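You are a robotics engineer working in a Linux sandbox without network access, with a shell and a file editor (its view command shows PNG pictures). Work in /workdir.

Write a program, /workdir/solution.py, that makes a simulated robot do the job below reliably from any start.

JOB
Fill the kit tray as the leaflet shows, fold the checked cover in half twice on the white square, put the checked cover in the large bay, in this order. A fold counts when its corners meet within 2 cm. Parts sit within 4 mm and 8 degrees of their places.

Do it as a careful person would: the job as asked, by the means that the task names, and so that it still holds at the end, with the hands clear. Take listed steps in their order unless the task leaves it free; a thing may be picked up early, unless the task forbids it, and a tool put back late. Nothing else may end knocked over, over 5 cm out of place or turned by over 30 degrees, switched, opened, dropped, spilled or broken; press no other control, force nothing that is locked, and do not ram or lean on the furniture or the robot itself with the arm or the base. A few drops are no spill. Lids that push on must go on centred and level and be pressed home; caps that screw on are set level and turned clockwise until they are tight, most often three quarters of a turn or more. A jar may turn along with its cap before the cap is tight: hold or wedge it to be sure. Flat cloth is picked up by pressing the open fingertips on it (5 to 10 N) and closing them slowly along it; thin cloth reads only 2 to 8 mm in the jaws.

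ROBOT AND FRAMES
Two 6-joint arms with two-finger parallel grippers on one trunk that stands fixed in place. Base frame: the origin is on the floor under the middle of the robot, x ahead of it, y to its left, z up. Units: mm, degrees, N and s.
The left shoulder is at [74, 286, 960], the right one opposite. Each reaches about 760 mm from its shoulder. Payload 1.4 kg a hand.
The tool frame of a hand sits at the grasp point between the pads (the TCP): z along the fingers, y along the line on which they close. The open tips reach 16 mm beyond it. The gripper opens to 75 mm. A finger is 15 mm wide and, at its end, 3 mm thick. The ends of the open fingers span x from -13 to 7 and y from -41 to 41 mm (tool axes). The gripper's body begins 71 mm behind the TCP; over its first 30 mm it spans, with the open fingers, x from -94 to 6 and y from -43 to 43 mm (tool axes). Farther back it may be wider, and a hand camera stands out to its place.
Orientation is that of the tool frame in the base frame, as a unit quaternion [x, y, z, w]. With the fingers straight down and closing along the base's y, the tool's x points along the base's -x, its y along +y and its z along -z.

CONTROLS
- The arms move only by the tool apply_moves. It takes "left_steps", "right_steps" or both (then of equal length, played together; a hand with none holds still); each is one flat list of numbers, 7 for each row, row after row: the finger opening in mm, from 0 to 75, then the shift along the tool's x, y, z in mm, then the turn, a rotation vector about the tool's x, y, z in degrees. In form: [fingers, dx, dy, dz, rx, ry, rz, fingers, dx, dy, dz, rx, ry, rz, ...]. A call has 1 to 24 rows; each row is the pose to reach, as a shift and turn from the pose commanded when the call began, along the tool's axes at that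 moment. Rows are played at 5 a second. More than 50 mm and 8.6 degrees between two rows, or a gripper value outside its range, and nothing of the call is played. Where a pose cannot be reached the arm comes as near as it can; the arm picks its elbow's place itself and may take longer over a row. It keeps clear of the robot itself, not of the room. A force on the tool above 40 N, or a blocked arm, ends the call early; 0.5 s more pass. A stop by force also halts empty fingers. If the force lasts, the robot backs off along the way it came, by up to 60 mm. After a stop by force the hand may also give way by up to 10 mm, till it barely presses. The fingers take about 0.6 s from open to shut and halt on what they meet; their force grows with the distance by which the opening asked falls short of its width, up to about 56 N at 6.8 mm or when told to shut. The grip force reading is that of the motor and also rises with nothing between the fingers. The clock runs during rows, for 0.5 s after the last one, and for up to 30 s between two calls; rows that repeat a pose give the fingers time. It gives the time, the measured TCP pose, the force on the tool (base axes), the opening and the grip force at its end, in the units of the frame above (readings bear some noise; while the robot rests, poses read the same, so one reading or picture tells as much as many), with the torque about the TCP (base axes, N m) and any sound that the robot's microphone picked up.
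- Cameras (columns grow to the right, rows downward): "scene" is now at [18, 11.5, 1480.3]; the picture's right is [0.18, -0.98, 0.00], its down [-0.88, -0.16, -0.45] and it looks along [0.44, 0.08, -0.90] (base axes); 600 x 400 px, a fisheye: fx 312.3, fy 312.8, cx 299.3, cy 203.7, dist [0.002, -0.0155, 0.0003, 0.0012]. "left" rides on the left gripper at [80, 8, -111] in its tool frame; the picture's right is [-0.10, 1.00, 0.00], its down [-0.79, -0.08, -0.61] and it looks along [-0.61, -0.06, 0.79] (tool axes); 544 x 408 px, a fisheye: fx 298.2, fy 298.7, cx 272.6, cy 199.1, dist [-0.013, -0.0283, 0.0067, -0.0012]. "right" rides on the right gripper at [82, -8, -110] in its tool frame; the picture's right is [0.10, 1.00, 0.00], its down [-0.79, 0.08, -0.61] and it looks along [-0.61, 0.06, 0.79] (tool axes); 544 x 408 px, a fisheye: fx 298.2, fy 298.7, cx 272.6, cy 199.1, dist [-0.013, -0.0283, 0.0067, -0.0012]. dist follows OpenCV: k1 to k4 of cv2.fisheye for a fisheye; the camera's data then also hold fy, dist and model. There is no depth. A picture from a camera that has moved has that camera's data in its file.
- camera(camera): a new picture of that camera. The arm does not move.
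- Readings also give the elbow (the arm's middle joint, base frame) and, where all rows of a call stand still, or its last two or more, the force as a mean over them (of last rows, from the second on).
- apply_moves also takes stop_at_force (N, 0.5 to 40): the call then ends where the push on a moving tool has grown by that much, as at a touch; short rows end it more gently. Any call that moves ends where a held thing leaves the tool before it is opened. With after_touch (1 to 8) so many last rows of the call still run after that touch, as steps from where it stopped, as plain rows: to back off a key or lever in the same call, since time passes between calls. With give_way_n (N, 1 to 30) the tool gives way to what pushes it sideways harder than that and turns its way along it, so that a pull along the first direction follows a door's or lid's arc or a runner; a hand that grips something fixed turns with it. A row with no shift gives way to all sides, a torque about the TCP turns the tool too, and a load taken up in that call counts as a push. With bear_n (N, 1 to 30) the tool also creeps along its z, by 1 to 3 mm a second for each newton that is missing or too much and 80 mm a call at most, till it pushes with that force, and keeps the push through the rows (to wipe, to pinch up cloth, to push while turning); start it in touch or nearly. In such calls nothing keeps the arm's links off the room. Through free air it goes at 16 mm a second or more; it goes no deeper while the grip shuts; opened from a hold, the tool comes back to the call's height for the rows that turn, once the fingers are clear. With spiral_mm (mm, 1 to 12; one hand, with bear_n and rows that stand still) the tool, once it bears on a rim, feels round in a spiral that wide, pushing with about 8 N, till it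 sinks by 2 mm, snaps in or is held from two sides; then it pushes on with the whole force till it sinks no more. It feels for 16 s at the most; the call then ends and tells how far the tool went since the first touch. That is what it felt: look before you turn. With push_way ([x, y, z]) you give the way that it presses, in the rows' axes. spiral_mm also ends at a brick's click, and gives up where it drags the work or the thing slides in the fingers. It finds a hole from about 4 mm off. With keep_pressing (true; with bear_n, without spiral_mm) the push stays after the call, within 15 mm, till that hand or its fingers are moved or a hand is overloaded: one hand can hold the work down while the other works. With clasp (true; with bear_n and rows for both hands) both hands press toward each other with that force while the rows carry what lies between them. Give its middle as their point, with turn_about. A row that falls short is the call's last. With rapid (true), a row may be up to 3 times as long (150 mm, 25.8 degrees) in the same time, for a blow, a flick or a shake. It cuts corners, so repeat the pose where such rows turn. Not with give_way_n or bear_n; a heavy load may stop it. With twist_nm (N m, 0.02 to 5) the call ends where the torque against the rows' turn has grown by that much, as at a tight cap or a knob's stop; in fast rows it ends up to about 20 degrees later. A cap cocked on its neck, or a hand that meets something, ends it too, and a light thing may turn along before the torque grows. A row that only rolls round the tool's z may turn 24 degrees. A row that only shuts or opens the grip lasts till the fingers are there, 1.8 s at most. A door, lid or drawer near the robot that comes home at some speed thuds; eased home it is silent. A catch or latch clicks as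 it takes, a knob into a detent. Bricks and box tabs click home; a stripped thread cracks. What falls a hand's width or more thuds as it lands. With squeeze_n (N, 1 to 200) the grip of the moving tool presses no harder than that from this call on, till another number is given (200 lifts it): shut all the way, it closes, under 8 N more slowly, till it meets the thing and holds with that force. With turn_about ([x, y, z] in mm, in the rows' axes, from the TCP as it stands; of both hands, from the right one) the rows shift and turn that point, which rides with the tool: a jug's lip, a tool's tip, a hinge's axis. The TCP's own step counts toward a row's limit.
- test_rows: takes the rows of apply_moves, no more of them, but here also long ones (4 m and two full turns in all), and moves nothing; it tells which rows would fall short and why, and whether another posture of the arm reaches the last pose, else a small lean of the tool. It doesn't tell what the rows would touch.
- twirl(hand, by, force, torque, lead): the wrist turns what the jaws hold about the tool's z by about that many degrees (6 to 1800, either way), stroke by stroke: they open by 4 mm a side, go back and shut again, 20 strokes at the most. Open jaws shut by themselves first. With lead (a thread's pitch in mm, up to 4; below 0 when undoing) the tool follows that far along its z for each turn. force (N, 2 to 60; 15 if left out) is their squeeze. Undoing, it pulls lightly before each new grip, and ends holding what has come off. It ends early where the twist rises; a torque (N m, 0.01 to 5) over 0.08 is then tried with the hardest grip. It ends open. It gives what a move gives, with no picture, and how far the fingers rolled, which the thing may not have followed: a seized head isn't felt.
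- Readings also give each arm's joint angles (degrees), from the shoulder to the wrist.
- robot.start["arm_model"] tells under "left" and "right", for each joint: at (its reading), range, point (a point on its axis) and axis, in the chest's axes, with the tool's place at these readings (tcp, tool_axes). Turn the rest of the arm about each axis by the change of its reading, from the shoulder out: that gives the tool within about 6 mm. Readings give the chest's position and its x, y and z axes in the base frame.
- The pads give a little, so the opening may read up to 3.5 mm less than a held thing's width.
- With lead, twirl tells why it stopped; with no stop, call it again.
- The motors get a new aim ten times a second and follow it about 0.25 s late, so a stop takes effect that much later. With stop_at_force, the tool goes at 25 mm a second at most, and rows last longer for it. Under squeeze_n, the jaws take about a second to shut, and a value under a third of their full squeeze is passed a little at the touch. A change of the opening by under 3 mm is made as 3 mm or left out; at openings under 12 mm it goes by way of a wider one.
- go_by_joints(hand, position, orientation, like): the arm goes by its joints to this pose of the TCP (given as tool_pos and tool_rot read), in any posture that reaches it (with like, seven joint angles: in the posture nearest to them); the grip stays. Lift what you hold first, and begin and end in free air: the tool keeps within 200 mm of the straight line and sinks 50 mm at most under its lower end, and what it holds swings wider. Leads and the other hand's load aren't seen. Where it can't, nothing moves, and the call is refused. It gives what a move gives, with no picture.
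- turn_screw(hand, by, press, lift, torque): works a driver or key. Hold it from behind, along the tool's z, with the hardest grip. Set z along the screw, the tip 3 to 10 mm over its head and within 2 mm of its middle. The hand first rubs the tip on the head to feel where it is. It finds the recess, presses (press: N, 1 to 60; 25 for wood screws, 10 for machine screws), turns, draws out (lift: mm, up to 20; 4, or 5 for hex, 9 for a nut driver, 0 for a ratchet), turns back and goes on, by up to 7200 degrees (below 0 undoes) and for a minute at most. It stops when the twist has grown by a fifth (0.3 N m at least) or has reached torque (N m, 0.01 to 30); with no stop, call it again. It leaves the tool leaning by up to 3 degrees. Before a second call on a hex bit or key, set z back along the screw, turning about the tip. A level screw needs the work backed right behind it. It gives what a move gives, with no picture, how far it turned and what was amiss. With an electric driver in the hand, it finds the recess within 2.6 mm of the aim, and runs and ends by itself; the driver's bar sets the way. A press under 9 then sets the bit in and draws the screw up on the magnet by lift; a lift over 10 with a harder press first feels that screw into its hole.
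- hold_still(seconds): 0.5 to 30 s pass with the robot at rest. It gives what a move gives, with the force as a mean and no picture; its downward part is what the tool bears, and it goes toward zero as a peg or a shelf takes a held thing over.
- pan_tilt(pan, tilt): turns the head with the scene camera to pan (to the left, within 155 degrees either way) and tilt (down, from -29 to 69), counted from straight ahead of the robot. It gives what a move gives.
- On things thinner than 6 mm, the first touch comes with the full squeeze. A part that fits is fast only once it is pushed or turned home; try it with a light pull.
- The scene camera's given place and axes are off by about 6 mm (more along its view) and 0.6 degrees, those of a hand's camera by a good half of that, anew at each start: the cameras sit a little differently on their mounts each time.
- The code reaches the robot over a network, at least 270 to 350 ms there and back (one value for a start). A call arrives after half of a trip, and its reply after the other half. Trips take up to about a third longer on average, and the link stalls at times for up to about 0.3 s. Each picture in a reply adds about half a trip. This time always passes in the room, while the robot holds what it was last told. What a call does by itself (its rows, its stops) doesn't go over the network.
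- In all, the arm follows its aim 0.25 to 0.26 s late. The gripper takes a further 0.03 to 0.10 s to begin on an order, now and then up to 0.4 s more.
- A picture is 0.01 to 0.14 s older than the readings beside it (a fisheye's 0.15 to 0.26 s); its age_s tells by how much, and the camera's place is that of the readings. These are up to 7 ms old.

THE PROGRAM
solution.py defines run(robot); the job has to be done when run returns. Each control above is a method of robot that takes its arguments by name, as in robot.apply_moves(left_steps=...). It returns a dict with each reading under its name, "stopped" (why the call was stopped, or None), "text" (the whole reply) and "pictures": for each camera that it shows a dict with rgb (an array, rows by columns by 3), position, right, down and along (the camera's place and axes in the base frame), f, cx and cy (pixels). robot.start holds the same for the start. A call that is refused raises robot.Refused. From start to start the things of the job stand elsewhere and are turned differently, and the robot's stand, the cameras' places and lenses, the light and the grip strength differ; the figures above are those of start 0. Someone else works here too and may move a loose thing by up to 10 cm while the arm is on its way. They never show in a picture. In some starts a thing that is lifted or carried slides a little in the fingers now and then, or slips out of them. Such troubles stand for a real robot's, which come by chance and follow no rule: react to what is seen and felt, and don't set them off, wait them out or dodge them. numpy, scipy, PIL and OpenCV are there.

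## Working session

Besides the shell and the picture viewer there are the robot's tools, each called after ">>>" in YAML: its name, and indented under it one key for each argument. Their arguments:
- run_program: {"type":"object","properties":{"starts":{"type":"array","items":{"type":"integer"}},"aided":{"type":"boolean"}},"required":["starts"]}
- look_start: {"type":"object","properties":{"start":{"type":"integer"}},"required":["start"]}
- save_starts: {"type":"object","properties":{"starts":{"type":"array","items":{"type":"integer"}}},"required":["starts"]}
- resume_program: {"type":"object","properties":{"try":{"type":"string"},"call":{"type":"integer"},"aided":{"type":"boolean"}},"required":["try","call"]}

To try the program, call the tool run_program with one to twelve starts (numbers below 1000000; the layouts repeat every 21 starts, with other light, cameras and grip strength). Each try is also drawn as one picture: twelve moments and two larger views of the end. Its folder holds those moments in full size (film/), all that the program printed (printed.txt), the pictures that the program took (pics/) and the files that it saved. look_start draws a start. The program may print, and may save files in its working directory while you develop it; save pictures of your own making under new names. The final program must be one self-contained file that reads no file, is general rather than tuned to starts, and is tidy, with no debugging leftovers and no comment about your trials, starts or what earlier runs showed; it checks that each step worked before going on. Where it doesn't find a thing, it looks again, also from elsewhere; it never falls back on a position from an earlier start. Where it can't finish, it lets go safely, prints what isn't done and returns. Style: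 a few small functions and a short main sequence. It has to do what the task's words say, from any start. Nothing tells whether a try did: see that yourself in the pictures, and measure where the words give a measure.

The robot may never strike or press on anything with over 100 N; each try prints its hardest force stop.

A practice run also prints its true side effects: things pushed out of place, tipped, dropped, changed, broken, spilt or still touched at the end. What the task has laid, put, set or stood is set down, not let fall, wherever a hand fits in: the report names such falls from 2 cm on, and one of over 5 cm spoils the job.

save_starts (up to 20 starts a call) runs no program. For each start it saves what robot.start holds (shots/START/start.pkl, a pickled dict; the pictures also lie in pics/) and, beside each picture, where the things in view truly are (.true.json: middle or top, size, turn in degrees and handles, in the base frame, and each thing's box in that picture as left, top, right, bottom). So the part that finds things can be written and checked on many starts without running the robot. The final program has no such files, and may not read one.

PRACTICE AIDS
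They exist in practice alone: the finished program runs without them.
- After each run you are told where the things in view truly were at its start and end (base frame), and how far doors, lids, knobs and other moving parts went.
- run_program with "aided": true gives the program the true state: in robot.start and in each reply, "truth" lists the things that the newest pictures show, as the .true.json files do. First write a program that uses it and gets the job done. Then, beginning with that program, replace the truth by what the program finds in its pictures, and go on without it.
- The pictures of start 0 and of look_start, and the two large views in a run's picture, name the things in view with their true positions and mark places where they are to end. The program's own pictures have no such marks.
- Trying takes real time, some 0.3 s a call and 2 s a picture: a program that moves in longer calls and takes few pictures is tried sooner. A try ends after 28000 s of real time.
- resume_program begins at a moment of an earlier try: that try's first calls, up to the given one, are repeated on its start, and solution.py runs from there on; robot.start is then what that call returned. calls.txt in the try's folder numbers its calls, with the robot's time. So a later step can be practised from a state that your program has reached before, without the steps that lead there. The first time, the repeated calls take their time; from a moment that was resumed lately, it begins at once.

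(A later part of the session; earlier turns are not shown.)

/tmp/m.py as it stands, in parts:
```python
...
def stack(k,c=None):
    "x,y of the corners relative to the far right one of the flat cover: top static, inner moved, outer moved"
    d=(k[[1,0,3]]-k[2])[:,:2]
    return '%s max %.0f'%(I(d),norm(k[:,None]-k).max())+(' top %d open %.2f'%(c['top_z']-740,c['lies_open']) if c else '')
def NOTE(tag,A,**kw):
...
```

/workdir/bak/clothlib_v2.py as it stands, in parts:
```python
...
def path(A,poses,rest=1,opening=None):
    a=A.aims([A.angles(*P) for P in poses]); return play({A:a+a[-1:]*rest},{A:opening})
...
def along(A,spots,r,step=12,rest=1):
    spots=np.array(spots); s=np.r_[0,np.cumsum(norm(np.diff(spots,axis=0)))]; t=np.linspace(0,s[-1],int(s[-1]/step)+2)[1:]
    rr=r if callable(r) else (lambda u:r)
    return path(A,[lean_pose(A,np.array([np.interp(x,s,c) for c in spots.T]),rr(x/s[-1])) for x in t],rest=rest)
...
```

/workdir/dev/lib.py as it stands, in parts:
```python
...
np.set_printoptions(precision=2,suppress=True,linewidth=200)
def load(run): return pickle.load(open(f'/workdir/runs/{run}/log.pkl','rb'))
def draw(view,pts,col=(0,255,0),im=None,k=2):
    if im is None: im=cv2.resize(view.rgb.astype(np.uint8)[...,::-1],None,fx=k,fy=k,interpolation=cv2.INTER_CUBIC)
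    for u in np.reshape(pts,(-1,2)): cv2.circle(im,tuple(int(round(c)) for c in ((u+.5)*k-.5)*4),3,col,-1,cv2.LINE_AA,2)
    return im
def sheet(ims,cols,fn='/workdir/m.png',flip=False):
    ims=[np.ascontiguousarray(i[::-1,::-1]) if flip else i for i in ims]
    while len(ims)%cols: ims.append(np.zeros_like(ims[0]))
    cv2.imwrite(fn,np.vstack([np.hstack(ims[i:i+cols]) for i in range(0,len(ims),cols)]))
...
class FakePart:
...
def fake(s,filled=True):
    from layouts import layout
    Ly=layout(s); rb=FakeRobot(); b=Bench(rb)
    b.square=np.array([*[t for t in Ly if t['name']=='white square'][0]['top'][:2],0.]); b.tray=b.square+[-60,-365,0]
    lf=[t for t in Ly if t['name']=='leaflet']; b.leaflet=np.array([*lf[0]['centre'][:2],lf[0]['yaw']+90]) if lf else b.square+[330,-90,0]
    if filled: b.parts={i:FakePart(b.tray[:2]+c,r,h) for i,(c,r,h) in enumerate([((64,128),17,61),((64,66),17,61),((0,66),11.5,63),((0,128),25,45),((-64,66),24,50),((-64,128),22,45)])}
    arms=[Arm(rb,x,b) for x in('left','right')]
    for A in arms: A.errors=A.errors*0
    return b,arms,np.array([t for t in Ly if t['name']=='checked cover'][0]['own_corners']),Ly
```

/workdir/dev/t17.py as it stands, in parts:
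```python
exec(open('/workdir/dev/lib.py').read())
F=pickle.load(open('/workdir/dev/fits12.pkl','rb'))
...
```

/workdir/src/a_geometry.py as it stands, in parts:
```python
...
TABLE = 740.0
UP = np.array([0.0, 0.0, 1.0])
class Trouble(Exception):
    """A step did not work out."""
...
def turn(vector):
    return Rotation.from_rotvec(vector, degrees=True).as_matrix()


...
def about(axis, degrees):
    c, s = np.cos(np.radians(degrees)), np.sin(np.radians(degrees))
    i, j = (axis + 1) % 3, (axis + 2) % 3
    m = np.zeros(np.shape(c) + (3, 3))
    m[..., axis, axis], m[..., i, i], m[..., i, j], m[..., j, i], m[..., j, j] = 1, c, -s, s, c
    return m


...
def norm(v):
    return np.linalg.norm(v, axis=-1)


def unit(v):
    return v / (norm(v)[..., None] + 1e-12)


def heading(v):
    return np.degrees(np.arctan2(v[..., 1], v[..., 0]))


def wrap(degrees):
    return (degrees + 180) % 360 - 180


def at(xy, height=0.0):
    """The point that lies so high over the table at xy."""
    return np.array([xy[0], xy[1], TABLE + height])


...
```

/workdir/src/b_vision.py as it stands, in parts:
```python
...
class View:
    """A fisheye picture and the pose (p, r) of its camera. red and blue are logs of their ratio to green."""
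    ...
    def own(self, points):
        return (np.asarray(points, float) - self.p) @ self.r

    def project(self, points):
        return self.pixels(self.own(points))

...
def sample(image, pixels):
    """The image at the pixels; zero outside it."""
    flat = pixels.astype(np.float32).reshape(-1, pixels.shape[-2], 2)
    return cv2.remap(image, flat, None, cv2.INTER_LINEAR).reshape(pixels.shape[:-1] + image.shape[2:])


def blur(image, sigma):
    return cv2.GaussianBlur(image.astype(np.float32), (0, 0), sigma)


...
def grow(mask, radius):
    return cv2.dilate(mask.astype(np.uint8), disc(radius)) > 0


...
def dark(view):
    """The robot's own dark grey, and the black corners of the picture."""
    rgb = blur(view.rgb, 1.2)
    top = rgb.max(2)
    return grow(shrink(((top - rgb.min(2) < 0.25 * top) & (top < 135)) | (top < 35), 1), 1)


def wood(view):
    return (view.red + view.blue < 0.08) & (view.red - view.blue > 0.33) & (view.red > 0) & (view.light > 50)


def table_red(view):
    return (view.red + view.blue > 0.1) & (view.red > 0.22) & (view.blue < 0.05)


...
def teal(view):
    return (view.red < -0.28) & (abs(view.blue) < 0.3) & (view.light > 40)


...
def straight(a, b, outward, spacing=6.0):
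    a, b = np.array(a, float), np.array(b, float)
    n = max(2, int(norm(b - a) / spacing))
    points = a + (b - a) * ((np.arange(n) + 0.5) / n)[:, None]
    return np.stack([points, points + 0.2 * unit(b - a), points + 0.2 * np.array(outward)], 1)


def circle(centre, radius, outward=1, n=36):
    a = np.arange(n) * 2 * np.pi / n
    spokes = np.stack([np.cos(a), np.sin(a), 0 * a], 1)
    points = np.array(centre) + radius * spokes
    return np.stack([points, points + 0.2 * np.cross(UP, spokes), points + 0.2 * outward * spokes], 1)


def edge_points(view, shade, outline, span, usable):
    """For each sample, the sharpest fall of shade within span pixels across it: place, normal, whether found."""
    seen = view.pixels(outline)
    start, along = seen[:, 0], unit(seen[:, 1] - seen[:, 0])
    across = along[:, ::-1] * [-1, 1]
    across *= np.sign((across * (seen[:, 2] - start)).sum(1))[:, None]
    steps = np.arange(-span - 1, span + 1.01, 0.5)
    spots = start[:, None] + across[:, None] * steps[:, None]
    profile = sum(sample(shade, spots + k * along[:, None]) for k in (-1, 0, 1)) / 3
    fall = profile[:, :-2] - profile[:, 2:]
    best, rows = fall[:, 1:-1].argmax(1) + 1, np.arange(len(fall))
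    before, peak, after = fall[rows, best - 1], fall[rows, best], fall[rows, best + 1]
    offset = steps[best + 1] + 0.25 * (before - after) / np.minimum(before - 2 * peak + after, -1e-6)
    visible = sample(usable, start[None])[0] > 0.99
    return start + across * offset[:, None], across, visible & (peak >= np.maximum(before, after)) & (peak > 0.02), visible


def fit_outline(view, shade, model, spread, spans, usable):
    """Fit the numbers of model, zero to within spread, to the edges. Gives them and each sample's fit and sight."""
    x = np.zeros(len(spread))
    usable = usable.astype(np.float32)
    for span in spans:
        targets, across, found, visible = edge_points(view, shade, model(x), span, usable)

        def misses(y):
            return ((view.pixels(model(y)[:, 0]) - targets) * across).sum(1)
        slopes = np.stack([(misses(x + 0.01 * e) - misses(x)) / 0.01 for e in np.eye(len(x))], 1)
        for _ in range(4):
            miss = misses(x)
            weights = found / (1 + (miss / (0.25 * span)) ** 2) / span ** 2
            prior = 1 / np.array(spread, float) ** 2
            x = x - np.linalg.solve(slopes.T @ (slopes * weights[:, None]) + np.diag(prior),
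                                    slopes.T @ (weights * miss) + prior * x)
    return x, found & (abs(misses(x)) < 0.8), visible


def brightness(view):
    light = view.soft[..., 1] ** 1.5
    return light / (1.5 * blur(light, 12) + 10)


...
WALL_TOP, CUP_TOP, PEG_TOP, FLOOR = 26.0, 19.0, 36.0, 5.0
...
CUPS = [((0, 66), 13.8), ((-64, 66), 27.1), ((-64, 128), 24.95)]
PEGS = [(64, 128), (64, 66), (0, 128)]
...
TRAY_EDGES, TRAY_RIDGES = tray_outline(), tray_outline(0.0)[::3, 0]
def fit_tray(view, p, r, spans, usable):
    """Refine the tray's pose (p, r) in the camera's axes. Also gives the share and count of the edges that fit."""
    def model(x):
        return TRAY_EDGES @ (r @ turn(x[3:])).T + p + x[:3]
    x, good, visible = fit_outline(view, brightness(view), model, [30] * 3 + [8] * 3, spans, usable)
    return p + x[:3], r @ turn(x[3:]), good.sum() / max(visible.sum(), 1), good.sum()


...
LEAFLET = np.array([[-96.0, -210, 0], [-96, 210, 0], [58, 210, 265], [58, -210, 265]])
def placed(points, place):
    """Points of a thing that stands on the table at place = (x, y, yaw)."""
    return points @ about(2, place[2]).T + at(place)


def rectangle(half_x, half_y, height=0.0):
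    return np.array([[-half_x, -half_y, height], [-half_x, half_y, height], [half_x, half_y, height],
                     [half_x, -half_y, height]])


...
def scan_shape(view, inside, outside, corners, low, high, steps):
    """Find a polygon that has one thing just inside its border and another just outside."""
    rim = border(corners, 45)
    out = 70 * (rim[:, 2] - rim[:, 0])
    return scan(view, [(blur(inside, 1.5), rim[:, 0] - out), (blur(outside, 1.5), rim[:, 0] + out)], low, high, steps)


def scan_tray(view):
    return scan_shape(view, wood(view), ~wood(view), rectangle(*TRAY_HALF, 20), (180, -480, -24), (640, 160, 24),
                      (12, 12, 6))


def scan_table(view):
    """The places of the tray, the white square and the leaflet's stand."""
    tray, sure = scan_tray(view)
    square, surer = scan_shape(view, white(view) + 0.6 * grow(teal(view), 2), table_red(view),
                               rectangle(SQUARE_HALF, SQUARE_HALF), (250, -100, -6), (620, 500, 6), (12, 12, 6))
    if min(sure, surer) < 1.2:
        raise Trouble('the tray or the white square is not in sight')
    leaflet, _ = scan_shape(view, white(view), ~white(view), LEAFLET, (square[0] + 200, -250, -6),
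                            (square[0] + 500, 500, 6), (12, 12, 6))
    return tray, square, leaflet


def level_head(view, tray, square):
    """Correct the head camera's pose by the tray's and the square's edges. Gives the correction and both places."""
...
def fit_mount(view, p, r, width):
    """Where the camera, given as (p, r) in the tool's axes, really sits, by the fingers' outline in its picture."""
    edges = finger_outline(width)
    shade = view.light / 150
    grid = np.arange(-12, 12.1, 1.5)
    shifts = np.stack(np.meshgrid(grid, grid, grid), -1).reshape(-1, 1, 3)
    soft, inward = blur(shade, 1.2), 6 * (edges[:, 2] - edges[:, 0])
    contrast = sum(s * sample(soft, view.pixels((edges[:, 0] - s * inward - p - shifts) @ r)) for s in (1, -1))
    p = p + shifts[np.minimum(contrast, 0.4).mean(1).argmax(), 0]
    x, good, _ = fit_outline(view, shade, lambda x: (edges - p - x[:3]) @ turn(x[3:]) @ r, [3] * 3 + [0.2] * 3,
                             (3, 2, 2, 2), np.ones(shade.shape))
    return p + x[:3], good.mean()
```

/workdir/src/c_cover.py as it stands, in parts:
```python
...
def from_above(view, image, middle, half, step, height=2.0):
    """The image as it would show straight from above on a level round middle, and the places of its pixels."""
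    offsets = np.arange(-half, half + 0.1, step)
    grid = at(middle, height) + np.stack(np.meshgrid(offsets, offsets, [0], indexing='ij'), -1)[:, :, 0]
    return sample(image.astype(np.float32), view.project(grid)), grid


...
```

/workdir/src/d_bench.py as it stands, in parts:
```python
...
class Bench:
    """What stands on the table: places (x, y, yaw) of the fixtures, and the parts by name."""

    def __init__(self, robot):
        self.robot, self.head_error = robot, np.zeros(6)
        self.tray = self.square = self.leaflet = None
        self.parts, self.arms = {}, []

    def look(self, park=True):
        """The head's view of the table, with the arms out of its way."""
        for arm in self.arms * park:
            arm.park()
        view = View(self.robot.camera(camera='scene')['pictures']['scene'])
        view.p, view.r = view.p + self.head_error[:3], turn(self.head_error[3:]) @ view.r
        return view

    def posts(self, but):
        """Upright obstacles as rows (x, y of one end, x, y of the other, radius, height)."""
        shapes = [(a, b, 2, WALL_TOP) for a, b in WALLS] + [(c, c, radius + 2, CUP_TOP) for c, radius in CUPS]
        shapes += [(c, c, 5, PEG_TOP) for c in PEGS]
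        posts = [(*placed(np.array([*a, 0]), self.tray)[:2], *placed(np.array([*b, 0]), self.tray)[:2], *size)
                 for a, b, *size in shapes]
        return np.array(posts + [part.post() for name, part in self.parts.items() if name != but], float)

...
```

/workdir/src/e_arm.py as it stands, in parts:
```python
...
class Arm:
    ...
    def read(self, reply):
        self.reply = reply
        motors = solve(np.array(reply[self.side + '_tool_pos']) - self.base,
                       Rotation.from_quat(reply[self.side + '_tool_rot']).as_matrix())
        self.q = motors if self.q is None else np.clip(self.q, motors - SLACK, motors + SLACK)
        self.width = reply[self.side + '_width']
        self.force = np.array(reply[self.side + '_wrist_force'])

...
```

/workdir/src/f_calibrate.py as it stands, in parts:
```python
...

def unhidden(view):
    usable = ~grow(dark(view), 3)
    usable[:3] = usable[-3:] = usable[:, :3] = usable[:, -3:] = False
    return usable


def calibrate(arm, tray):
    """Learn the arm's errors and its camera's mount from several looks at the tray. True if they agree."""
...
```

View /workdir/m.png

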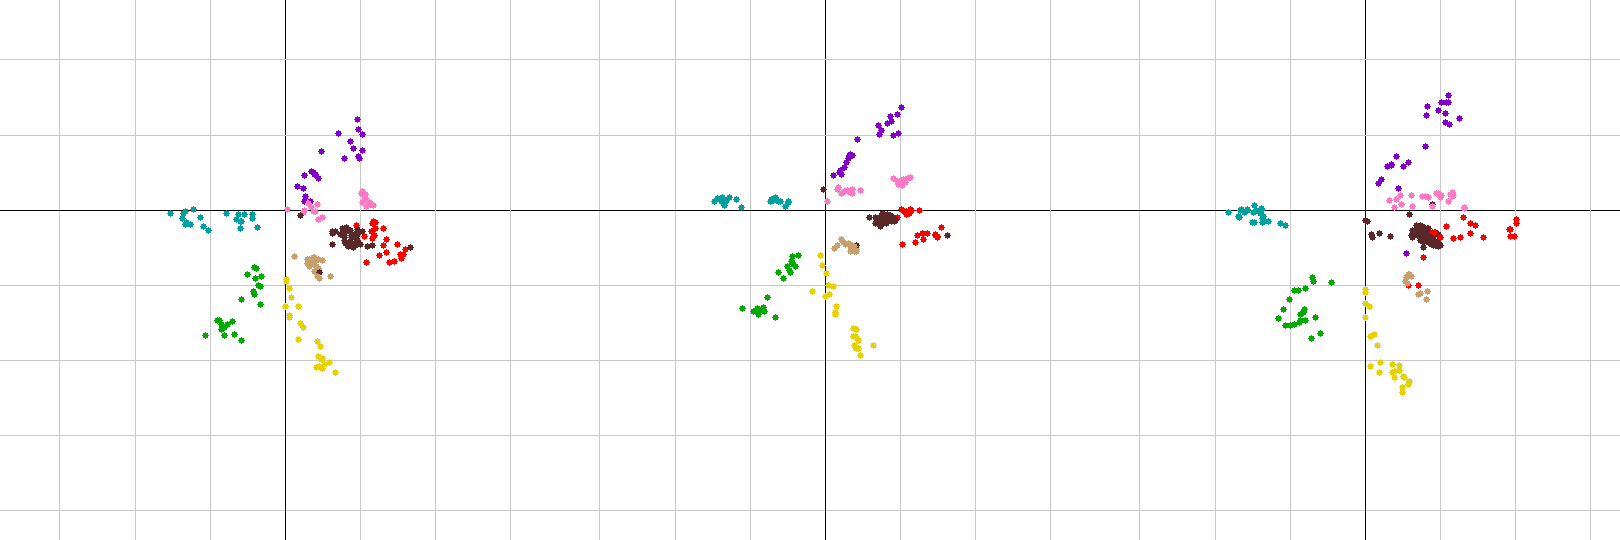

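```bash
cd /workdir && cat > src/c_parts.py <<'E'


# ---------------------------------------------------------------- finding the parts

def tinted(view, hue, width, least):
    """How much each pixel has this hue, and at least this strength of it; the table's red sets the white balance."""
    table = table_red(view)
    red, blue = view.red - np.median(view.red[table]) + 0.39, view.blue - np.median(view.blue[table]) - 0.055
    off = wrap(np.degrees(np.arctan2(blue, red)) - hue) / width
    return (np.exp(-off ** 4) * np.clip((np.hypot(red, blue) - least) / 0.12, 0, 1) * (view.light > 35)).astype(np.float32)


def ring(radius, height, degrees):
    return [(radius * np.cos(a), radius * np.sin(a), height) for a in np.radians(degrees)]


def toward(view, feet, ups):
    """Axes for parts that stand on feet: z along ups, x toward the camera."""
    across = unit(np.cross(ups, view.p - feet))
    return np.stack(np.broadcast_arrays(np.cross(across, ups), across, ups), -1)


class Band:
    """A stretch of one colour on a part. mix weighs red, green and blue so that it is lighter than all around it."""

    def __init__(self, tint, mix, profile, topped=True):
        self.tint, self.mix, self.topped = tint, np.array(mix, np.float32), topped
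        self.surface = np.array([ring(radius, height, range(0, 360, 5)) for height, radius in profile]).reshape(-1, 3)
        (low, wide), (high, narrow) = profile[0], profile[-1]
        levels = [(z, np.interp(z, *np.transpose(profile))) for z in np.linspace(low, high, 7)[1::2]]
        self.inside = [point for z, radius in levels for point in ring(radius, z, (-55, 0, 55))]
        self.outside = [point for z, radius in levels for point in ring(radius + 4, z, (-90, 90))]
        self.outside += ring(wide + 2, low - 3, (-40, 0, 40))
        if topped:
            self.inside += ring(0.7 * narrow, high, range(30, 360, 60))
            self.outside += ring(narrow + 4, high + 3, (140, 180, 220))

    def outline(self, view, foot, axes):
        """The band's edges, in the part's own axes."""
        hull = self.surface[cv2.convexHull(view.project(self.surface @ axes.T + foot).astype(np.float32),
                                           returnPoints=False)[:, 0]]
        edges = np.concatenate([straight(a, b, unit((a + b) / 2 - hull.mean(0)), 3.0)[::1 + (norm(b - a) < 6)]
                                for a, b in zip(hull, np.roll(hull, -1, 0))])
        if self.topped:
            return edges
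        high, radius = self.surface[-1, 2], norm(self.surface[-1, :2])
        near = circle((0, 0, high), radius, n=72)[np.r_[-14:15]]
        near[:, 2] = near[:, 0] + 0.2 * UP
        return np.concatenate([edges[edges[:, 0, 2] < high - 2], near])


class Part:
    """A round part. It belongs at seat in the tray, where it is guided from the height entry down."""

    def __init__(self, name, radius, height, seat, entry, grip, bands):
        self.name, self.radius, self.height, self.entry, self.grip, self.bands = name, radius, height, entry, grip, bands
        self.seat = np.array([*seat, FLOOR])
        self.foot, self.up = None, UP

    def post(self):
        top = self.foot + self.height * self.up
        return *self.foot[:2], *top[:2], self.radius, max(self.foot[2], top[2]) - TABLE + self.radius * norm(self.up[:2])

    def match(self, view, feet, ups=UP, usable=1.0):
        """How well the part's colours fit the picture, from 0 to 1, if it stands on each of feet."""
        axes = toward(view, feet, ups).swapaxes(-1, -2)
        scores = []
        for band in self.bands:
            likeness = tinted(view, *band.tint) * np.float32(usable)
            inside, outside = (sample(likeness, view.project(feet[:, None] + np.array(points) @ axes)).mean(1)
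                               for points in (band.inside, band.outside))
            scores.append(inside - outside)
        return np.mean(scores, 0)

    def fit(self, view, foot, up, ways, spans=(4, 3, 2, 2)):
        """Fit the part's edges. ways holds shifts and turns as big as they may be. Gives foot, up and the share that fit."""
        axes = toward(view, foot, up)
        outlines = [band.outline(view, foot, axes) for band in self.bands]
        shades = [(view.soft @ band.mix / 100, len(outline)) for band, outline in zip(self.bands, outlines)]
        edges, ways = (np.concatenate(outlines) - self.grip * UP) @ axes.T, np.array(ways, float)

        def model(x):
            return view.own(edges @ turn(x @ ways[:, 3:]).T + foot + self.grip * up + x @ ways[:, :3])
        x, good, visible = fit_outline(view, shades, model, np.ones(len(ways)), spans, unhidden(view))
        leant = turn(x @ ways[:, 3:]) @ up
        return foot + x @ ways[:, :3] + self.grip * (up - leant), leant, good.sum() / max(visible.sum(), 30)


def spool(name, hue, mix, radius, height, seat):
    tint = hue, 22, 0.1
    return Part(name, radius, height, seat, PEG_TOP, height - 22,
                [Band(tint, mix, [(2.5, radius - 1), (height - 2.5, radius - 1)], topped=False),
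                 Band(tint, mix, [(height - 0.01, radius - 2.3), (height, radius - 2.3)])])


def kit():
    """The parts, in the order of the leaflet's steps."""
    dome = [(24 + 21 * np.sin(a), 23.5 * np.cos(a) ** 0.7) for a in np.radians(range(0, 81, 16))]
    return [spool('pink spool', 30, (0.5, -2, 1.5), 17, 56, PEGS[0]),
            spool('teal spool', 172, (-1.5, 0.75, 0.75), 17, 56, PEGS[1]),
            Part('needle tube', 11.5, 58, CUPS[0][0], CUP_TOP, 36,
                 [Band((235, 25, 0.15), (-1, 1.3, -0.3), [(0, 11.5), (56.5, 11.5), (58, 10)])]),
            spool('braid reel', 276, (0.1, 0.9, -1), 25, 40, PEGS[2]),
            Part('pincushion', 24, 45, CUPS[1][0], CUP_TOP, 24,
                 [Band((-7, 22, 0.46), (1, -1.8, 0), dome),
                  Band((303, 20, 0.15), (-0.6, 2, -1.4), [(0, 24), (24, 24)], topped=False)]),
            Part('button tin', 22, 40, CUPS[2][0], CUP_TOP, 27,
                 [Band((64, 20, 0.15), (-0.3, -0.7, 1), [(29, 22), (39, 22), (40, 21)])])]
E
python3 - <<'E'
import re
s=open('/workdir/src/b_vision.py').read()
s=s.replace('''def edge_points(view, shade, outline, span, usable):
    """For each sample, the sharpest fall of shade within span pixels across it: place, normal, whether found."""''','''def edge_points(view, shades, outline, span, usable):
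    """For each sample, the sharpest fall of its shade within span pixels across it: place, normal, whether found."""''')
s=s.replace('''    profile = sum(sample(shade, spots + k * along[:, None]) for k in (-1, 0, 1)) / 3
''','''    profiles = np.array([sum(sample(shade, spots + k * along[:, None]) for k in (-1, 0, 1)) / 3 for shade, _ in shades])
    rows = np.arange(len(outline))
    profile = profiles[np.searchsorted(np.cumsum([count for _, count in shades]), rows, 'right'), rows]
''')
s=s.replace("    best, rows = fall[:, 1:-1].argmax(1) + 1, np.arange(len(fall))\n","    best = fall[:, 1:-1].argmax(1) + 1\n")
s=s.replace('''def fit_outline(view, shade, model, spread, spans, usable):
    """Fit the numbers of model, zero to within spread, to the edges. Gives them and each sample's fit and sight."""''','''def fit_outline(view, shades, model, spread, spans, usable):
    """Fit the numbers of model, zero to within spread, to the edges. Gives them and each sample's fit and sight.

    shades holds images, each with the count of samples that show in it."""''')
s=s.replace("edge_points(view, shade, model(x), span, usable)","edge_points(view, shades, model(x), span, usable)")
s=s.replace("fit_outline(view, brightness(view), model,","fit_outline(view, [(brightness(view), np.inf)], model,")
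s=s.replace("fit_outline(view, shade, lambda x: (edges - p - x[:3]) @ turn(x[3:]) @ r, [3] * 3 + [0.2] * 3,\n                             (3, 2, 2, 2), np.ones(shade.shape))","fit_outline(view, [(shade, np.inf)], lambda x: (edges - p - x[:3]) @ turn(x[3:]) @ r,\n                             [3] * 3 + [0.2] * 3, (3, 2, 2, 2), np.ones(shade.shape))")
s=s.replace('''def wood(view):''','''def unhidden(view):
    usable = ~grow(dark(view), 3)
    usable[:3] = usable[-3:] = usable[:, :3] = usable[:, -3:] = False
    return usable


def wood(view):''')
open('/workdir/src/b_vision.py','w').write(s)
s=open('/workdir/src/f_calibrate.py').read()
s=s.replace('''def unhidden(view):
    usable = ~grow(dark(view), 3)
    usable[:3] = usable[-3:] = usable[:, :3] = usable[:, -3:] = False
    return usable


''','')
open('/workdir/src/f_calibrate.py','w').write(s)
E
cat > dev/t52.py <<'E'
import sys,os; sys.path.insert(0,'dev')
class P: pass
from lib import *
def which(v,t,c):
    K={p.name:p for p in kit()}; n=t['name']
    if n=='thread spool':
        u=v.project(c+UP*40)[None,None]; n='pink spool' if sample(v.red,u)[0,0]>0 else 'teal spool'
    return K.get(n)
def grid(c,reach,step):
    o=np.arange(-reach,reach+.1,step); return c+np.stack(np.meshgrid(o,o,[0]),-1).reshape(-1,3)
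if __name__=='__main__':
  rows=[]; R={}
  for s in (0,2,5,10,11,16):
    best={}
    for e in load(f'014_start{s}')[1:]:
        v=View(e['pic']); v.p,v.r=e['campose']; v.p=v.p-8*UP; c=e['c']*[1,1,0]+TABLE*UP; part=which(v,e['t'],c)
        g=grid(c,100,3); t0=time.time(); sc=part.match(v,g); f0=g[sc.argmax()]; t1=time.time()
        foot,up,share=part.fit(v,f0,UP,np.diag([5,5,5,1,1,0])[:5]); foot,up,share=part.fit(v,foot,up,np.diag([5,5,5,1,1,0])[:5],(2,2))
        R.setdefault(part.name,[]).append((s,sc.max(),np.max(sc[norm(g-f0)>40]),share,*(foot-c),*(up[:2]*57),*(foot-f0)[:2]))
        d=norm(v.p-c)
        if part.name not in best or d<best[part.name][0]:
            ax=toward(v,foot,up); o=np.concatenate([b.outline(v,foot,ax) for b in part.bands])[:,0]@ax.T+foot
            im=draw(v,v.project(o),k=3); u=(v.project(foot+UP*part.height/2)*3).astype(int)
            best[part.name]=d,np.pad(im,((200,200),(200,200),(0,0)))[u[1]+20:u[1]+380,u[0]+50:u[0]+350][::-1,::-1]
    rows+= [best[k][1] if k in best else np.zeros((360,300,3),np.uint8) for k in [p.name for p in kit()]]
  for k,a in R.items(): a=np.array(a); print(k,len(a),'min',a[:,1:4].min(0),'max',a[:,1:4].max(0),'\n  med',np.median(a[:,1:],0),'sd',a[:,4:].std(0))
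  print(t1-t0); sheet(rows[:18],6)
E
rm -f m.png; python3 dev/t52.py
```

```text
teal spool 11 min [0.88 0.1  0.75] max [1.   0.38 0.84] 
  med [ 0.98  0.23  0.8  -0.38 -1.35  2.51 -0.14 -0.13 -2.73 -0.72] sd [0.88 0.75 1.24 0.2  0.13 0.91 0.86]
pink spool 12 min [0.04 0.01 0.07] max [0.95 0.32 0.79] 
  med [ 0.87  0.22  0.78  0.25 -0.41  1.12 -0.63 -0.02 -1.75 -0.05] sd [ 1.75 27.71  1.26  0.25  0.19  3.92  1.15]
braid reel 12 min [0.57 0.21 0.7 ] max [0.99 0.34 0.83] 
  med [ 0.88  0.26  0.77  0.43 -0.77 -0.35 -0.3   0.08 -1.7   0.17] sd [0.96 1.48 1.21 0.21 0.14 0.86 1.16]
needle tube 11 min [0.82 0.01 1.  ] max [0.98 0.25 1.  ] 
  med [ 0.88  0.05  1.    2.85  0.01 -3.41  0.17 -0.01  0.48 -0.48] sd [1.2  1.51 1.11 0.17 0.1  1.08 0.56]
button tin 12 min [0.75 0.12 0.92] max [0.96 0.34 1.  ] 
  med [ 0.87  0.19  1.   -0.68 -1.61  1.   -0.07 -0.11 -3.02 -0.61] sd [15.51  7.39  1.52  0.21  0.12  3.93  1.19]
pincushion 11 min [0.65 0.11 0.31] max [0.94 0.25 0.58] 
  med [ 0.88  0.17  0.37  4.04  0.02 -0.35  0.15  0.17  0.11  1.02] sd [5.28 2.54 3.55 0.26 0.2  2.07 0.87]
0.05316042900085449
```

View /workdir/m.png

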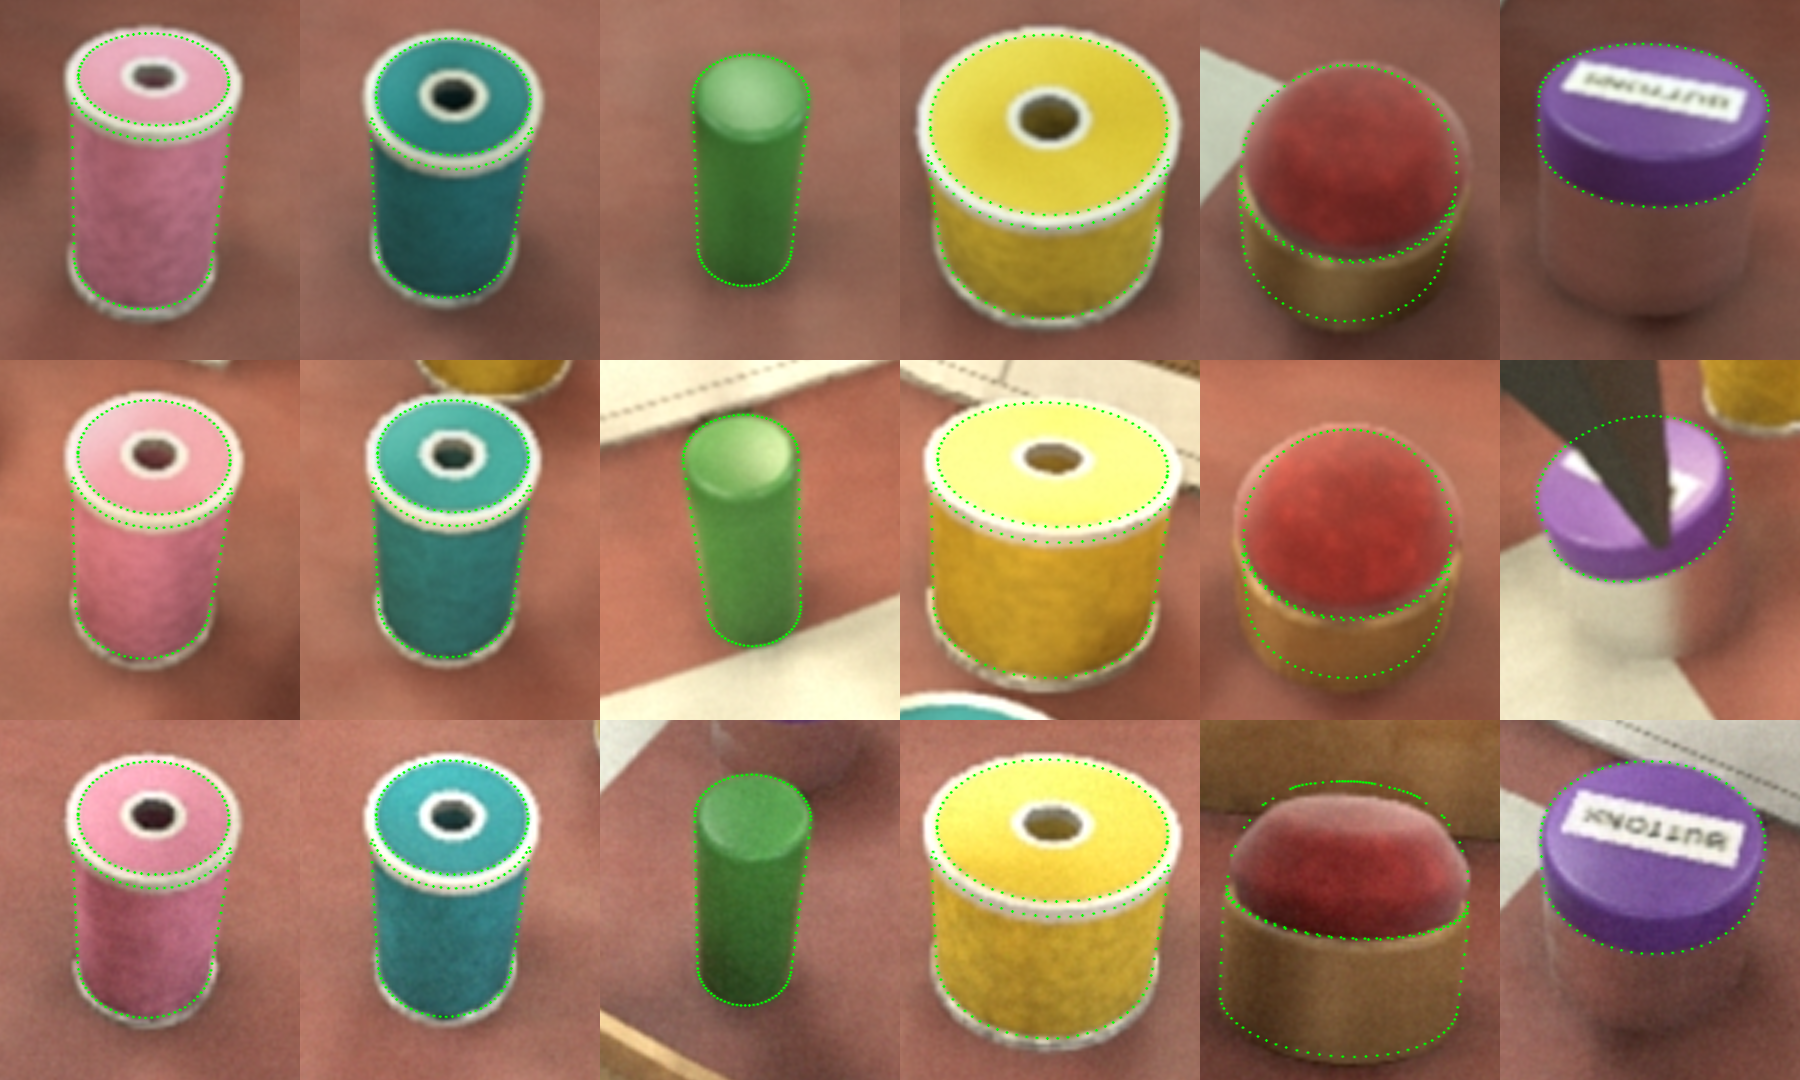

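```bash
cd /workdir && python3 - <<'E'
s=open('src/c_parts.py').read()
s=s.replace("[(2.5, radius - 1), (height - 2.5, radius - 1)]","[(2.5, radius - 1), (height - 4.5, radius - 1)]")
s=s.replace("PEG_TOP, height - 22,","PEG_TOP, height - 14,").replace("CUP_TOP, 36,","CUP_TOP, 42,").replace("CUP_TOP, 27,","CUP_TOP, 28,")
s=s.replace("    dome = [(24 + 21 * np.sin(a), 23.5 * np.cos(a) ** 0.7) for a in np.radians(range(0, 81, 16))]\n","    dome = [(24, 22.5), (28, 23.5), (33, 22.5), (38, 19), (42, 14), (44, 8)]\n")
s=s.replace("(1, -1.8, 0), dome","(0.15, -0.3, 0.15), dome")
s=s.replace('''    def match(self''','''    def shape(self, foot, up):
        """Points round the part's foot and top."""
        side = unit(np.cross(up, [0.3, 0.1, 0.01]))
        rims = [ring(self.radius + 1, height, range(0, 360, 30)) for height in (0, self.height)]
        return np.reshape(rims, (-1, 3)) @ np.array([side, np.cross(up, side), up]) + foot

    def match(self''')
s=s.replace('''def spool(name''','''def covered(view, points):
    """The pixels behind the convex shape that the points span."""
    hull = cv2.convexHull(view.project(points).astype(np.int32))
    return cv2.fillConvexPoly(np.zeros(view.light.shape, np.uint8), hull, 1) > 0


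def patch(middle, reach, step):
    """A level grid of points round middle."""
    offsets = np.arange(-reach, reach + 0.01, step)
    return middle + np.stack(np.meshgrid(offsets, offsets, [0], indexing='ij'), -1).reshape(-1, 3)


def read_label(view, top):
    """The heading along which the lettering on the tin's lid runs."""
    lid, grid = from_above(view, view.soft[..., 1], top, 20, 0.25, top[2] - TABLE)
    offsets = (grid - top)[..., :2]
    lid = np.log(lid + 10)
    label = (blur(lid, 3) > np.mean(np.percentile(blur(lid, 3)[norm(offsets) < 19], (35, 92)))) & (norm(offsets) < 19)
    along = np.append(np.linalg.eigh(np.cov(offsets[label].T))[1][:, 1], 0)
    word = cv2.putText(np.zeros((40, 140), np.float32), 'BUTTONS', (2, 30), cv2.FONT_HERSHEY_SIMPLEX, 1, 1, 3)
    word = blur(cv2.resize(word[4:36, :cv2.boundingRect(np.uint8(word))[2] + 4], (112, 24)), 1.5)
    rows, columns = np.mgrid[-18:18, -66:66][..., None] / 4
    fits = []
    for way in (along, -along):
        spots = top + np.append(offsets[label].mean(0), 0) + columns * way + rows * np.cross(way, UP)
        fits.append(-cv2.matchTemplate(sample(view.rgb[..., 1].copy(), view.project(spots)), word, cv2.TM_CCOEFF_NORMED).min())
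    return heading(along * np.sign(fits[0] - fits[1])), fits


def spool(name''')
open('src/c_parts.py','w').write(s)
E
cat > dev/t53.py <<'E'
import sys,os; sys.path.insert(0,'dev')
from t52 import *
ims=[]
for s in (0,2,5,10,11,16):
    for e in load(f'014_start{s}')[1:]:
        v=View(e['pic']); v.p,v.r=e['campose']; v.p=v.p-8*UP; c=e['c']*[1,1,0]+TABLE*UP; part=which(v,e['t'],c)
        if part.name!='button tin': continue
        g=patch(c,100,3); sc=part.match(v,g); f0=g[sc.argmax()]
        foot,up,share=part.fit(v,f0,UP,np.diag([5,5,5,1,1,0])[:5])
        a,f=read_label(v,foot+40*UP); print(s,e['tilt'],round(wrap(a-e['t']['yaw']),1),np.round(f,2))
        way=about(2,e['t']['yaw'])[:,0]; rows,columns=np.mgrid[-90:90,-90:90][...,None]/4
        ims.append(sample(v.rgb,v.project(foot+40*UP+columns*way+rows*np.cross(way,UP)))[...,::-1].astype(np.uint8))
sheet(ims,6)
E
rm -f m.png; python3 dev/t53.py
```

```text
0 35 -0.7 [0.57 0.32]
0 35 -0.3 [0.58 0.34]
2 15 -0.2 [0.33 0.57]
2 15 54.1 [-0.02 -0.04]
5 20 1.5 [0.55 0.4 ]
5 20 0.6 [0.65 0.39]
10 55 1.4 [0.56 0.35]
10 55 3.6 [0.28 0.18]
11 15 10.7 [0.04 0.25]
11 15 0.3 [0.38 0.71]
16 20 -0.4 [0.38 0.6 ]
16 20 -0.3 [0.43 0.69]
```

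View /workdir/m.png

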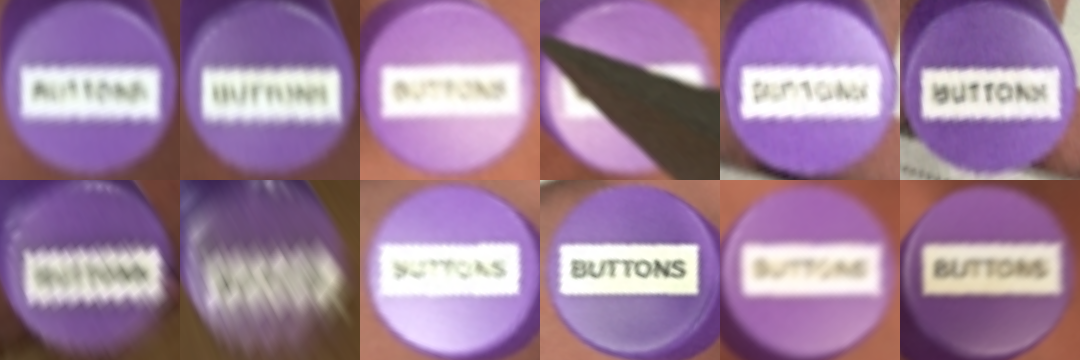

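```bash
cd /workdir && python3 - <<'E'
s=open('src/c_parts.py').read()
a=s.index('def read_label'); b=s.index('def spool(name')
s=s[:a]+'''def read_label(view, top):
    """The heading along which the lettering on the tin's lid runs."""
    rows, columns = np.mgrid[-24:25, -68:69] / 4
    green = np.log(view.rgb[..., 1] + 10)

    def label(degrees):
        return sample(green, view.project(top + np.stack([columns, -rows, 0 * rows], -1) @ about(2, degrees).T))
    word = cv2.putText(np.zeros((32, 122), np.float32), 'BUTTONS', (0, 26), cv2.FONT_HERSHEY_SIMPLEX, 1, 1, 3)
    word = blur(cv2.resize(word, (112, 24)), 1.5)
    axis = max(range(180), key=lambda degrees: label(degrees).mean())
    return min((axis, axis - 180), key=lambda d: cv2.matchTemplate(label(d)[6:-6], word, cv2.TM_CCOEFF_NORMED).min())


'''+s[b:]
s=s.replace("""    def __init__(self, name, radius, height, seat, entry, grip, bands):""","""    def __init__(self, name, radius, height, seat, entry, grip, bands, labelled=False):""")
s=s.replace("        self.foot, self.up = None, UP\n","        self.labelled, self.foot, self.up, self.lettering = labelled, None, UP, None\n")
s=s.replace("(40, 21)])])]","(40, 21)])], labelled=True)]")
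open('src/c_parts.py','w').write(s)

s=open('src/d_bench.py').read()
s=s.replace("self.parts, self.arms = {}, []","self.parts, self.arms = kit(), []")
s=s.replace("[part.post() for name, part in self.parts.items() if name != but]","[part.post() for part in self.parts if part is not but and part.foot is not None]")
s=s.replace("places (x, y, yaw) of the fixtures, and the parts by name.","places (x, y, yaw) of the fixtures, and the parts.")
s=s.replace('''    def posts(self, but):''','''    def survey(self):
        """Look where the tray and the parts stand now."""
        view = self.look()
        self.tray = place_tray(view)
        cover, _ = scan_shape(view, teal(view), ~teal(view), rectangle(150, 150), self.square - [132, 132, 42],
                              self.square + [132, 132, 42], (12, 12, 6))
        self.cover, self.view = placed(rectangle(158, 158), cover), view
        feet = patch(placed(np.array([150, -280, 0]), self.square), 520, 5)
        feet = feet[(feet[:, 0] > self.square[0] - 230) & (feet[:, 0] < self.leaflet[0] + 130)]
        for part in self.parts:
            if not self.spot(view, part, feet):
                part.foot = None

    def spot(self, view, part, feet):
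        """Find the part on or near one of feet."""
        pictures = LEAFLET + 0.12 * np.roll(LEAFLET, 2, 0) * [1, -1, 1] - 0.12 * LEAFLET
        usable = ~covered(view, placed(pictures, self.leaflet))
        if 'teal' in part.name:
            usable &= ~covered(view, self.cover)
        feet = patch(feet[part.match(view, feet, UP, usable).argmax()], 6, 1.5)
        scores = part.match(view, feet, UP, usable)
        NOTE('spot', None, part=part, score=scores.max(), foot=feet[scores.argmax()])
        if scores.max() < 0.4:
            return False
        foot = part.fit(view, feet[scores.argmax()], UP, np.diag([4, 4, 1.5, 0.5, 0.5, 0])[:5])[0]
        if part.foot is None or norm(foot - part.foot) > 12:
            part.lettering = None
        part.foot, part.up = foot, UP
        return True

    def seat(self, part):
        return placed(part.seat, self.tray)

    def posts(self, but):''')
open('src/d_bench.py','w').write(s)

s=open('src/b_vision.py').read()
s=s.replace('''def scan_table(view):''','''def place_tray(view):
    tray, sure = scan_tray(view)
    if sure < 1.1:
        raise Trouble('the tray is not in sight')
    return tray + fit_outline(view, [(brightness(view), np.inf)], lambda x: view.own(placed(TRAY_EDGES[::2], tray + x)),
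                              (10, 10, 2), (3, 2, 2, 1.5, 1.5), unhidden(view))[0]


def scan_table(view):''')
open('src/b_vision.py','w').write(s)
s=open('dev/lib.py').read()
s=s.replace("b.parts={i:FakePart(b.tray[:2]+c,r,h) for i,(c,r,h) in enumerate([((64,128),17,61),((64,66),17,61),((0,66),11.5,63),((0,128),25,45),((-64,66),24,50),((-64,128),22,45)])}","\n        for p in b.parts: p.foot=b.seat(p)")
s=s.replace("def load(run)","def NOTE(*a,**k): pass\ndef load(run)")
open('dev/lib.py','w').write(s)
s=open('dev/t53.py').read().replace("a,f=read_label","a=f=read_label"); open('dev/t53.py','w').write(s)
E
python3 dev/t53.py | awk '{printf "%s ", $3}'; cat > dev/t54.py <<'E'
import sys,os; sys.path.insert(0,'dev')
from t52 import *
import lib
F=pickle.load(open('dev/firsts.pkl','rb'))
class R:
    def __init__(s,pic): s.pic=pic
    def camera(s,camera): return dict(pictures=dict(scene=s.pic))
SC=[]; lib.NOTE=lambda tag,A,**k: SC.append(k['score'])
for s,e in F.items():
    b=Bench(R(e['pic'])); v=View(e['pic']); tray,sq,b.leaflet=scan_table(v); b.head_error,t0,b.square=level_head(v,tray,sq)
    SC.clear(); t1=time.time(); b.survey(); T=np.array([t for t in e['truth'] if t['name']=='large bay'][0]['top'])+[0,65,0]
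    out=[]
    for p in b.parts:
        cs=np.array([at(np.array(t['centre'][:2])-T[:2]+t0[:2]) for t in e['truth'] if t['name'].split()[-1]==p.name.split()[-1] and 'centre' in t])
        out.append(None if p.foot is None else (p.foot-cs[norm(cs-p.foot).argmin()])[:2].round().astype(int).tolist())
    print(s,(b.tray-t0).round(1),out,np.round(SC,2),round(time.time()-t1,1))
E
python3 dev/t54.py
```

```text
-1.0 0.0 1.0 -145.0 1.0 1.0 1.0 4.0 1.0 0.0 0.0 0.0 0 [-0. -0. -0.] [[4, -2], [1, -1], [-1, 0], [0, -1], [4, 0], [1, -1]] [0.59 0.75 0.73 0.8  0.8  0.79] 1.6
10 [ 0.  0. -0.] [[1, -2], [1, 0], [1, -1], [2, -1], [4, -2], [2, 0]] [0.64 0.73 0.69 0.82 0.74 0.68] 1.5
11 [0.1 0.  0. ] [[0, 0], [6, -2], [3, -1], [1, -3], [10, -2], [4, 0]] [0.52 0.71 0.75 0.78 0.73 0.86] 1.5
16 [ 0. -0. -0.] [[-16, 7], [1, 1], [1, 1], [2, 0], [4, 1], [1, 0]] [0.52 0.68 0.69 0.7  0.74 0.81] 1.6
2 [-0. -0. -0.] [[-20, 3], [-1, 1], [-3, 1], [0, 2], [5, 2], [-1, 1]] [0.53 0.69 0.74 0.52 0.75 0.86] 1.5
5 [0. 0. 0.] [[-5, 3], [2, 0], [2, 0], [3, 0], [4, 0], [1, 0]] [0.47 0.65 0.74 0.79 0.64 0.8 ] 1.4
1 [0.1 0.1 0. ] [[-3, -1], [1, -1], [-2, 0], [1, -2], [3, -3], [2, -1]] [0.58 0.74 0.69 0.82 0.78 0.86] 1.5
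4 [-0. -0. -0.] [[-18, -4], [-2, -1], [1, -1], [-1, -1], [4, -3], [0, -1]] [0.55 0.77 0.81 0.48 0.74 0.63] 1.6
6 [-0.  0.  0.] [[3, -2], [1, 0], [1, -1], [0, -1], [5, -3], [2, 0]] [0.55 0.79 0.76 0.84 0.72 0.77] 1.8
14 [-0. -0. -0.] [[-1, -1], [0, -1], [3, -1], [-1, 0], [3, 0], [1, -1]] [0.64 0.68 0.85 0.73 0.7  0.8 ] 1.6
9 [-0.1  0.   0. ] [[-1, 0], [4, -3], [2, -2], [1, -3], [7, -3], [2, 0]] [0.53 0.69 0.75 0.81 0.76 0.88] 1.6
```

```bash
cd /workdir && rm -f m.png; cat > dev/t55.py <<'E'
import sys,os; sys.path.insert(0,'dev')
from t52 import *
import lib
F=pickle.load(open('dev/firsts.pkl','rb'))
top=[];bot=[]
for s,k in [(16,0),(2,0),(4,0),(5,0),(0,0),(2,3),(4,3),(11,4),(5,4),(4,5)]:
    e=F[s]; v=View(e['pic']); tray,sq,lf=scan_table(v); x,t0,sq=level_head(v,tray,sq); v.p,v.r=v.p+x[:3],turn(x[3:])@v.r
    T=np.array([t for t in e['truth'] if t['name']=='large bay'][0]['top'])+[0,65,0]; p=kit()[k]
    cs=[at(np.array(t['centre'][:2])-T[:2]+t0[:2]) for t in e['truth'] if t['name'].split()[-1]==p.name.split()[-1] and 'centre' in t]
    c=max(cs,key=lambda c:p.match(v,c[None])[0]); g=patch(c,24,1.5); sc=p.match(v,g); print(s,p.name,g[sc.argmax()]-c,sc.max().round(2))
    u=v.project(c+UP*25).astype(int); cut=lambda im:cv2.resize(np.ascontiguousarray(im[u[1]-20:u[1]+20,u[0]-15:u[0]+15]),None,fx=6,fy=6,interpolation=cv2.INTER_NEAREST)
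    top.append(cut(v.rgb[...,::-1].astype(np.uint8))); L=np.stack([tinted(v,*b.tint) for b in (p.bands*3)[:3]],-1); bot.append(cut((L*255).astype(np.uint8)))
sheet(top+bot,10)
E
python3 dev/t55.py
```

```text
16 pink spool [-13.5   7.5   0. ] 0.52
2 pink spool [-18.   3.   0.] 0.54
4 pink spool [-18.   -4.5   0. ] 0.56
5 pink spool [-10.5   4.5   0. ] 0.47
0 pink spool [ 4.5 -3.   0. ] 0.6
2 braid reel [0.  1.5 0. ] 0.52
4 braid reel [-1.5 -1.5  0. ] 0.47
11 pincushion [ 6.  -1.5  0. ] 0.73
5 pincushion [1.5 1.5 0. ] 0.65
4 button tin [ 1.5 -1.5  0. ] 0.63
```

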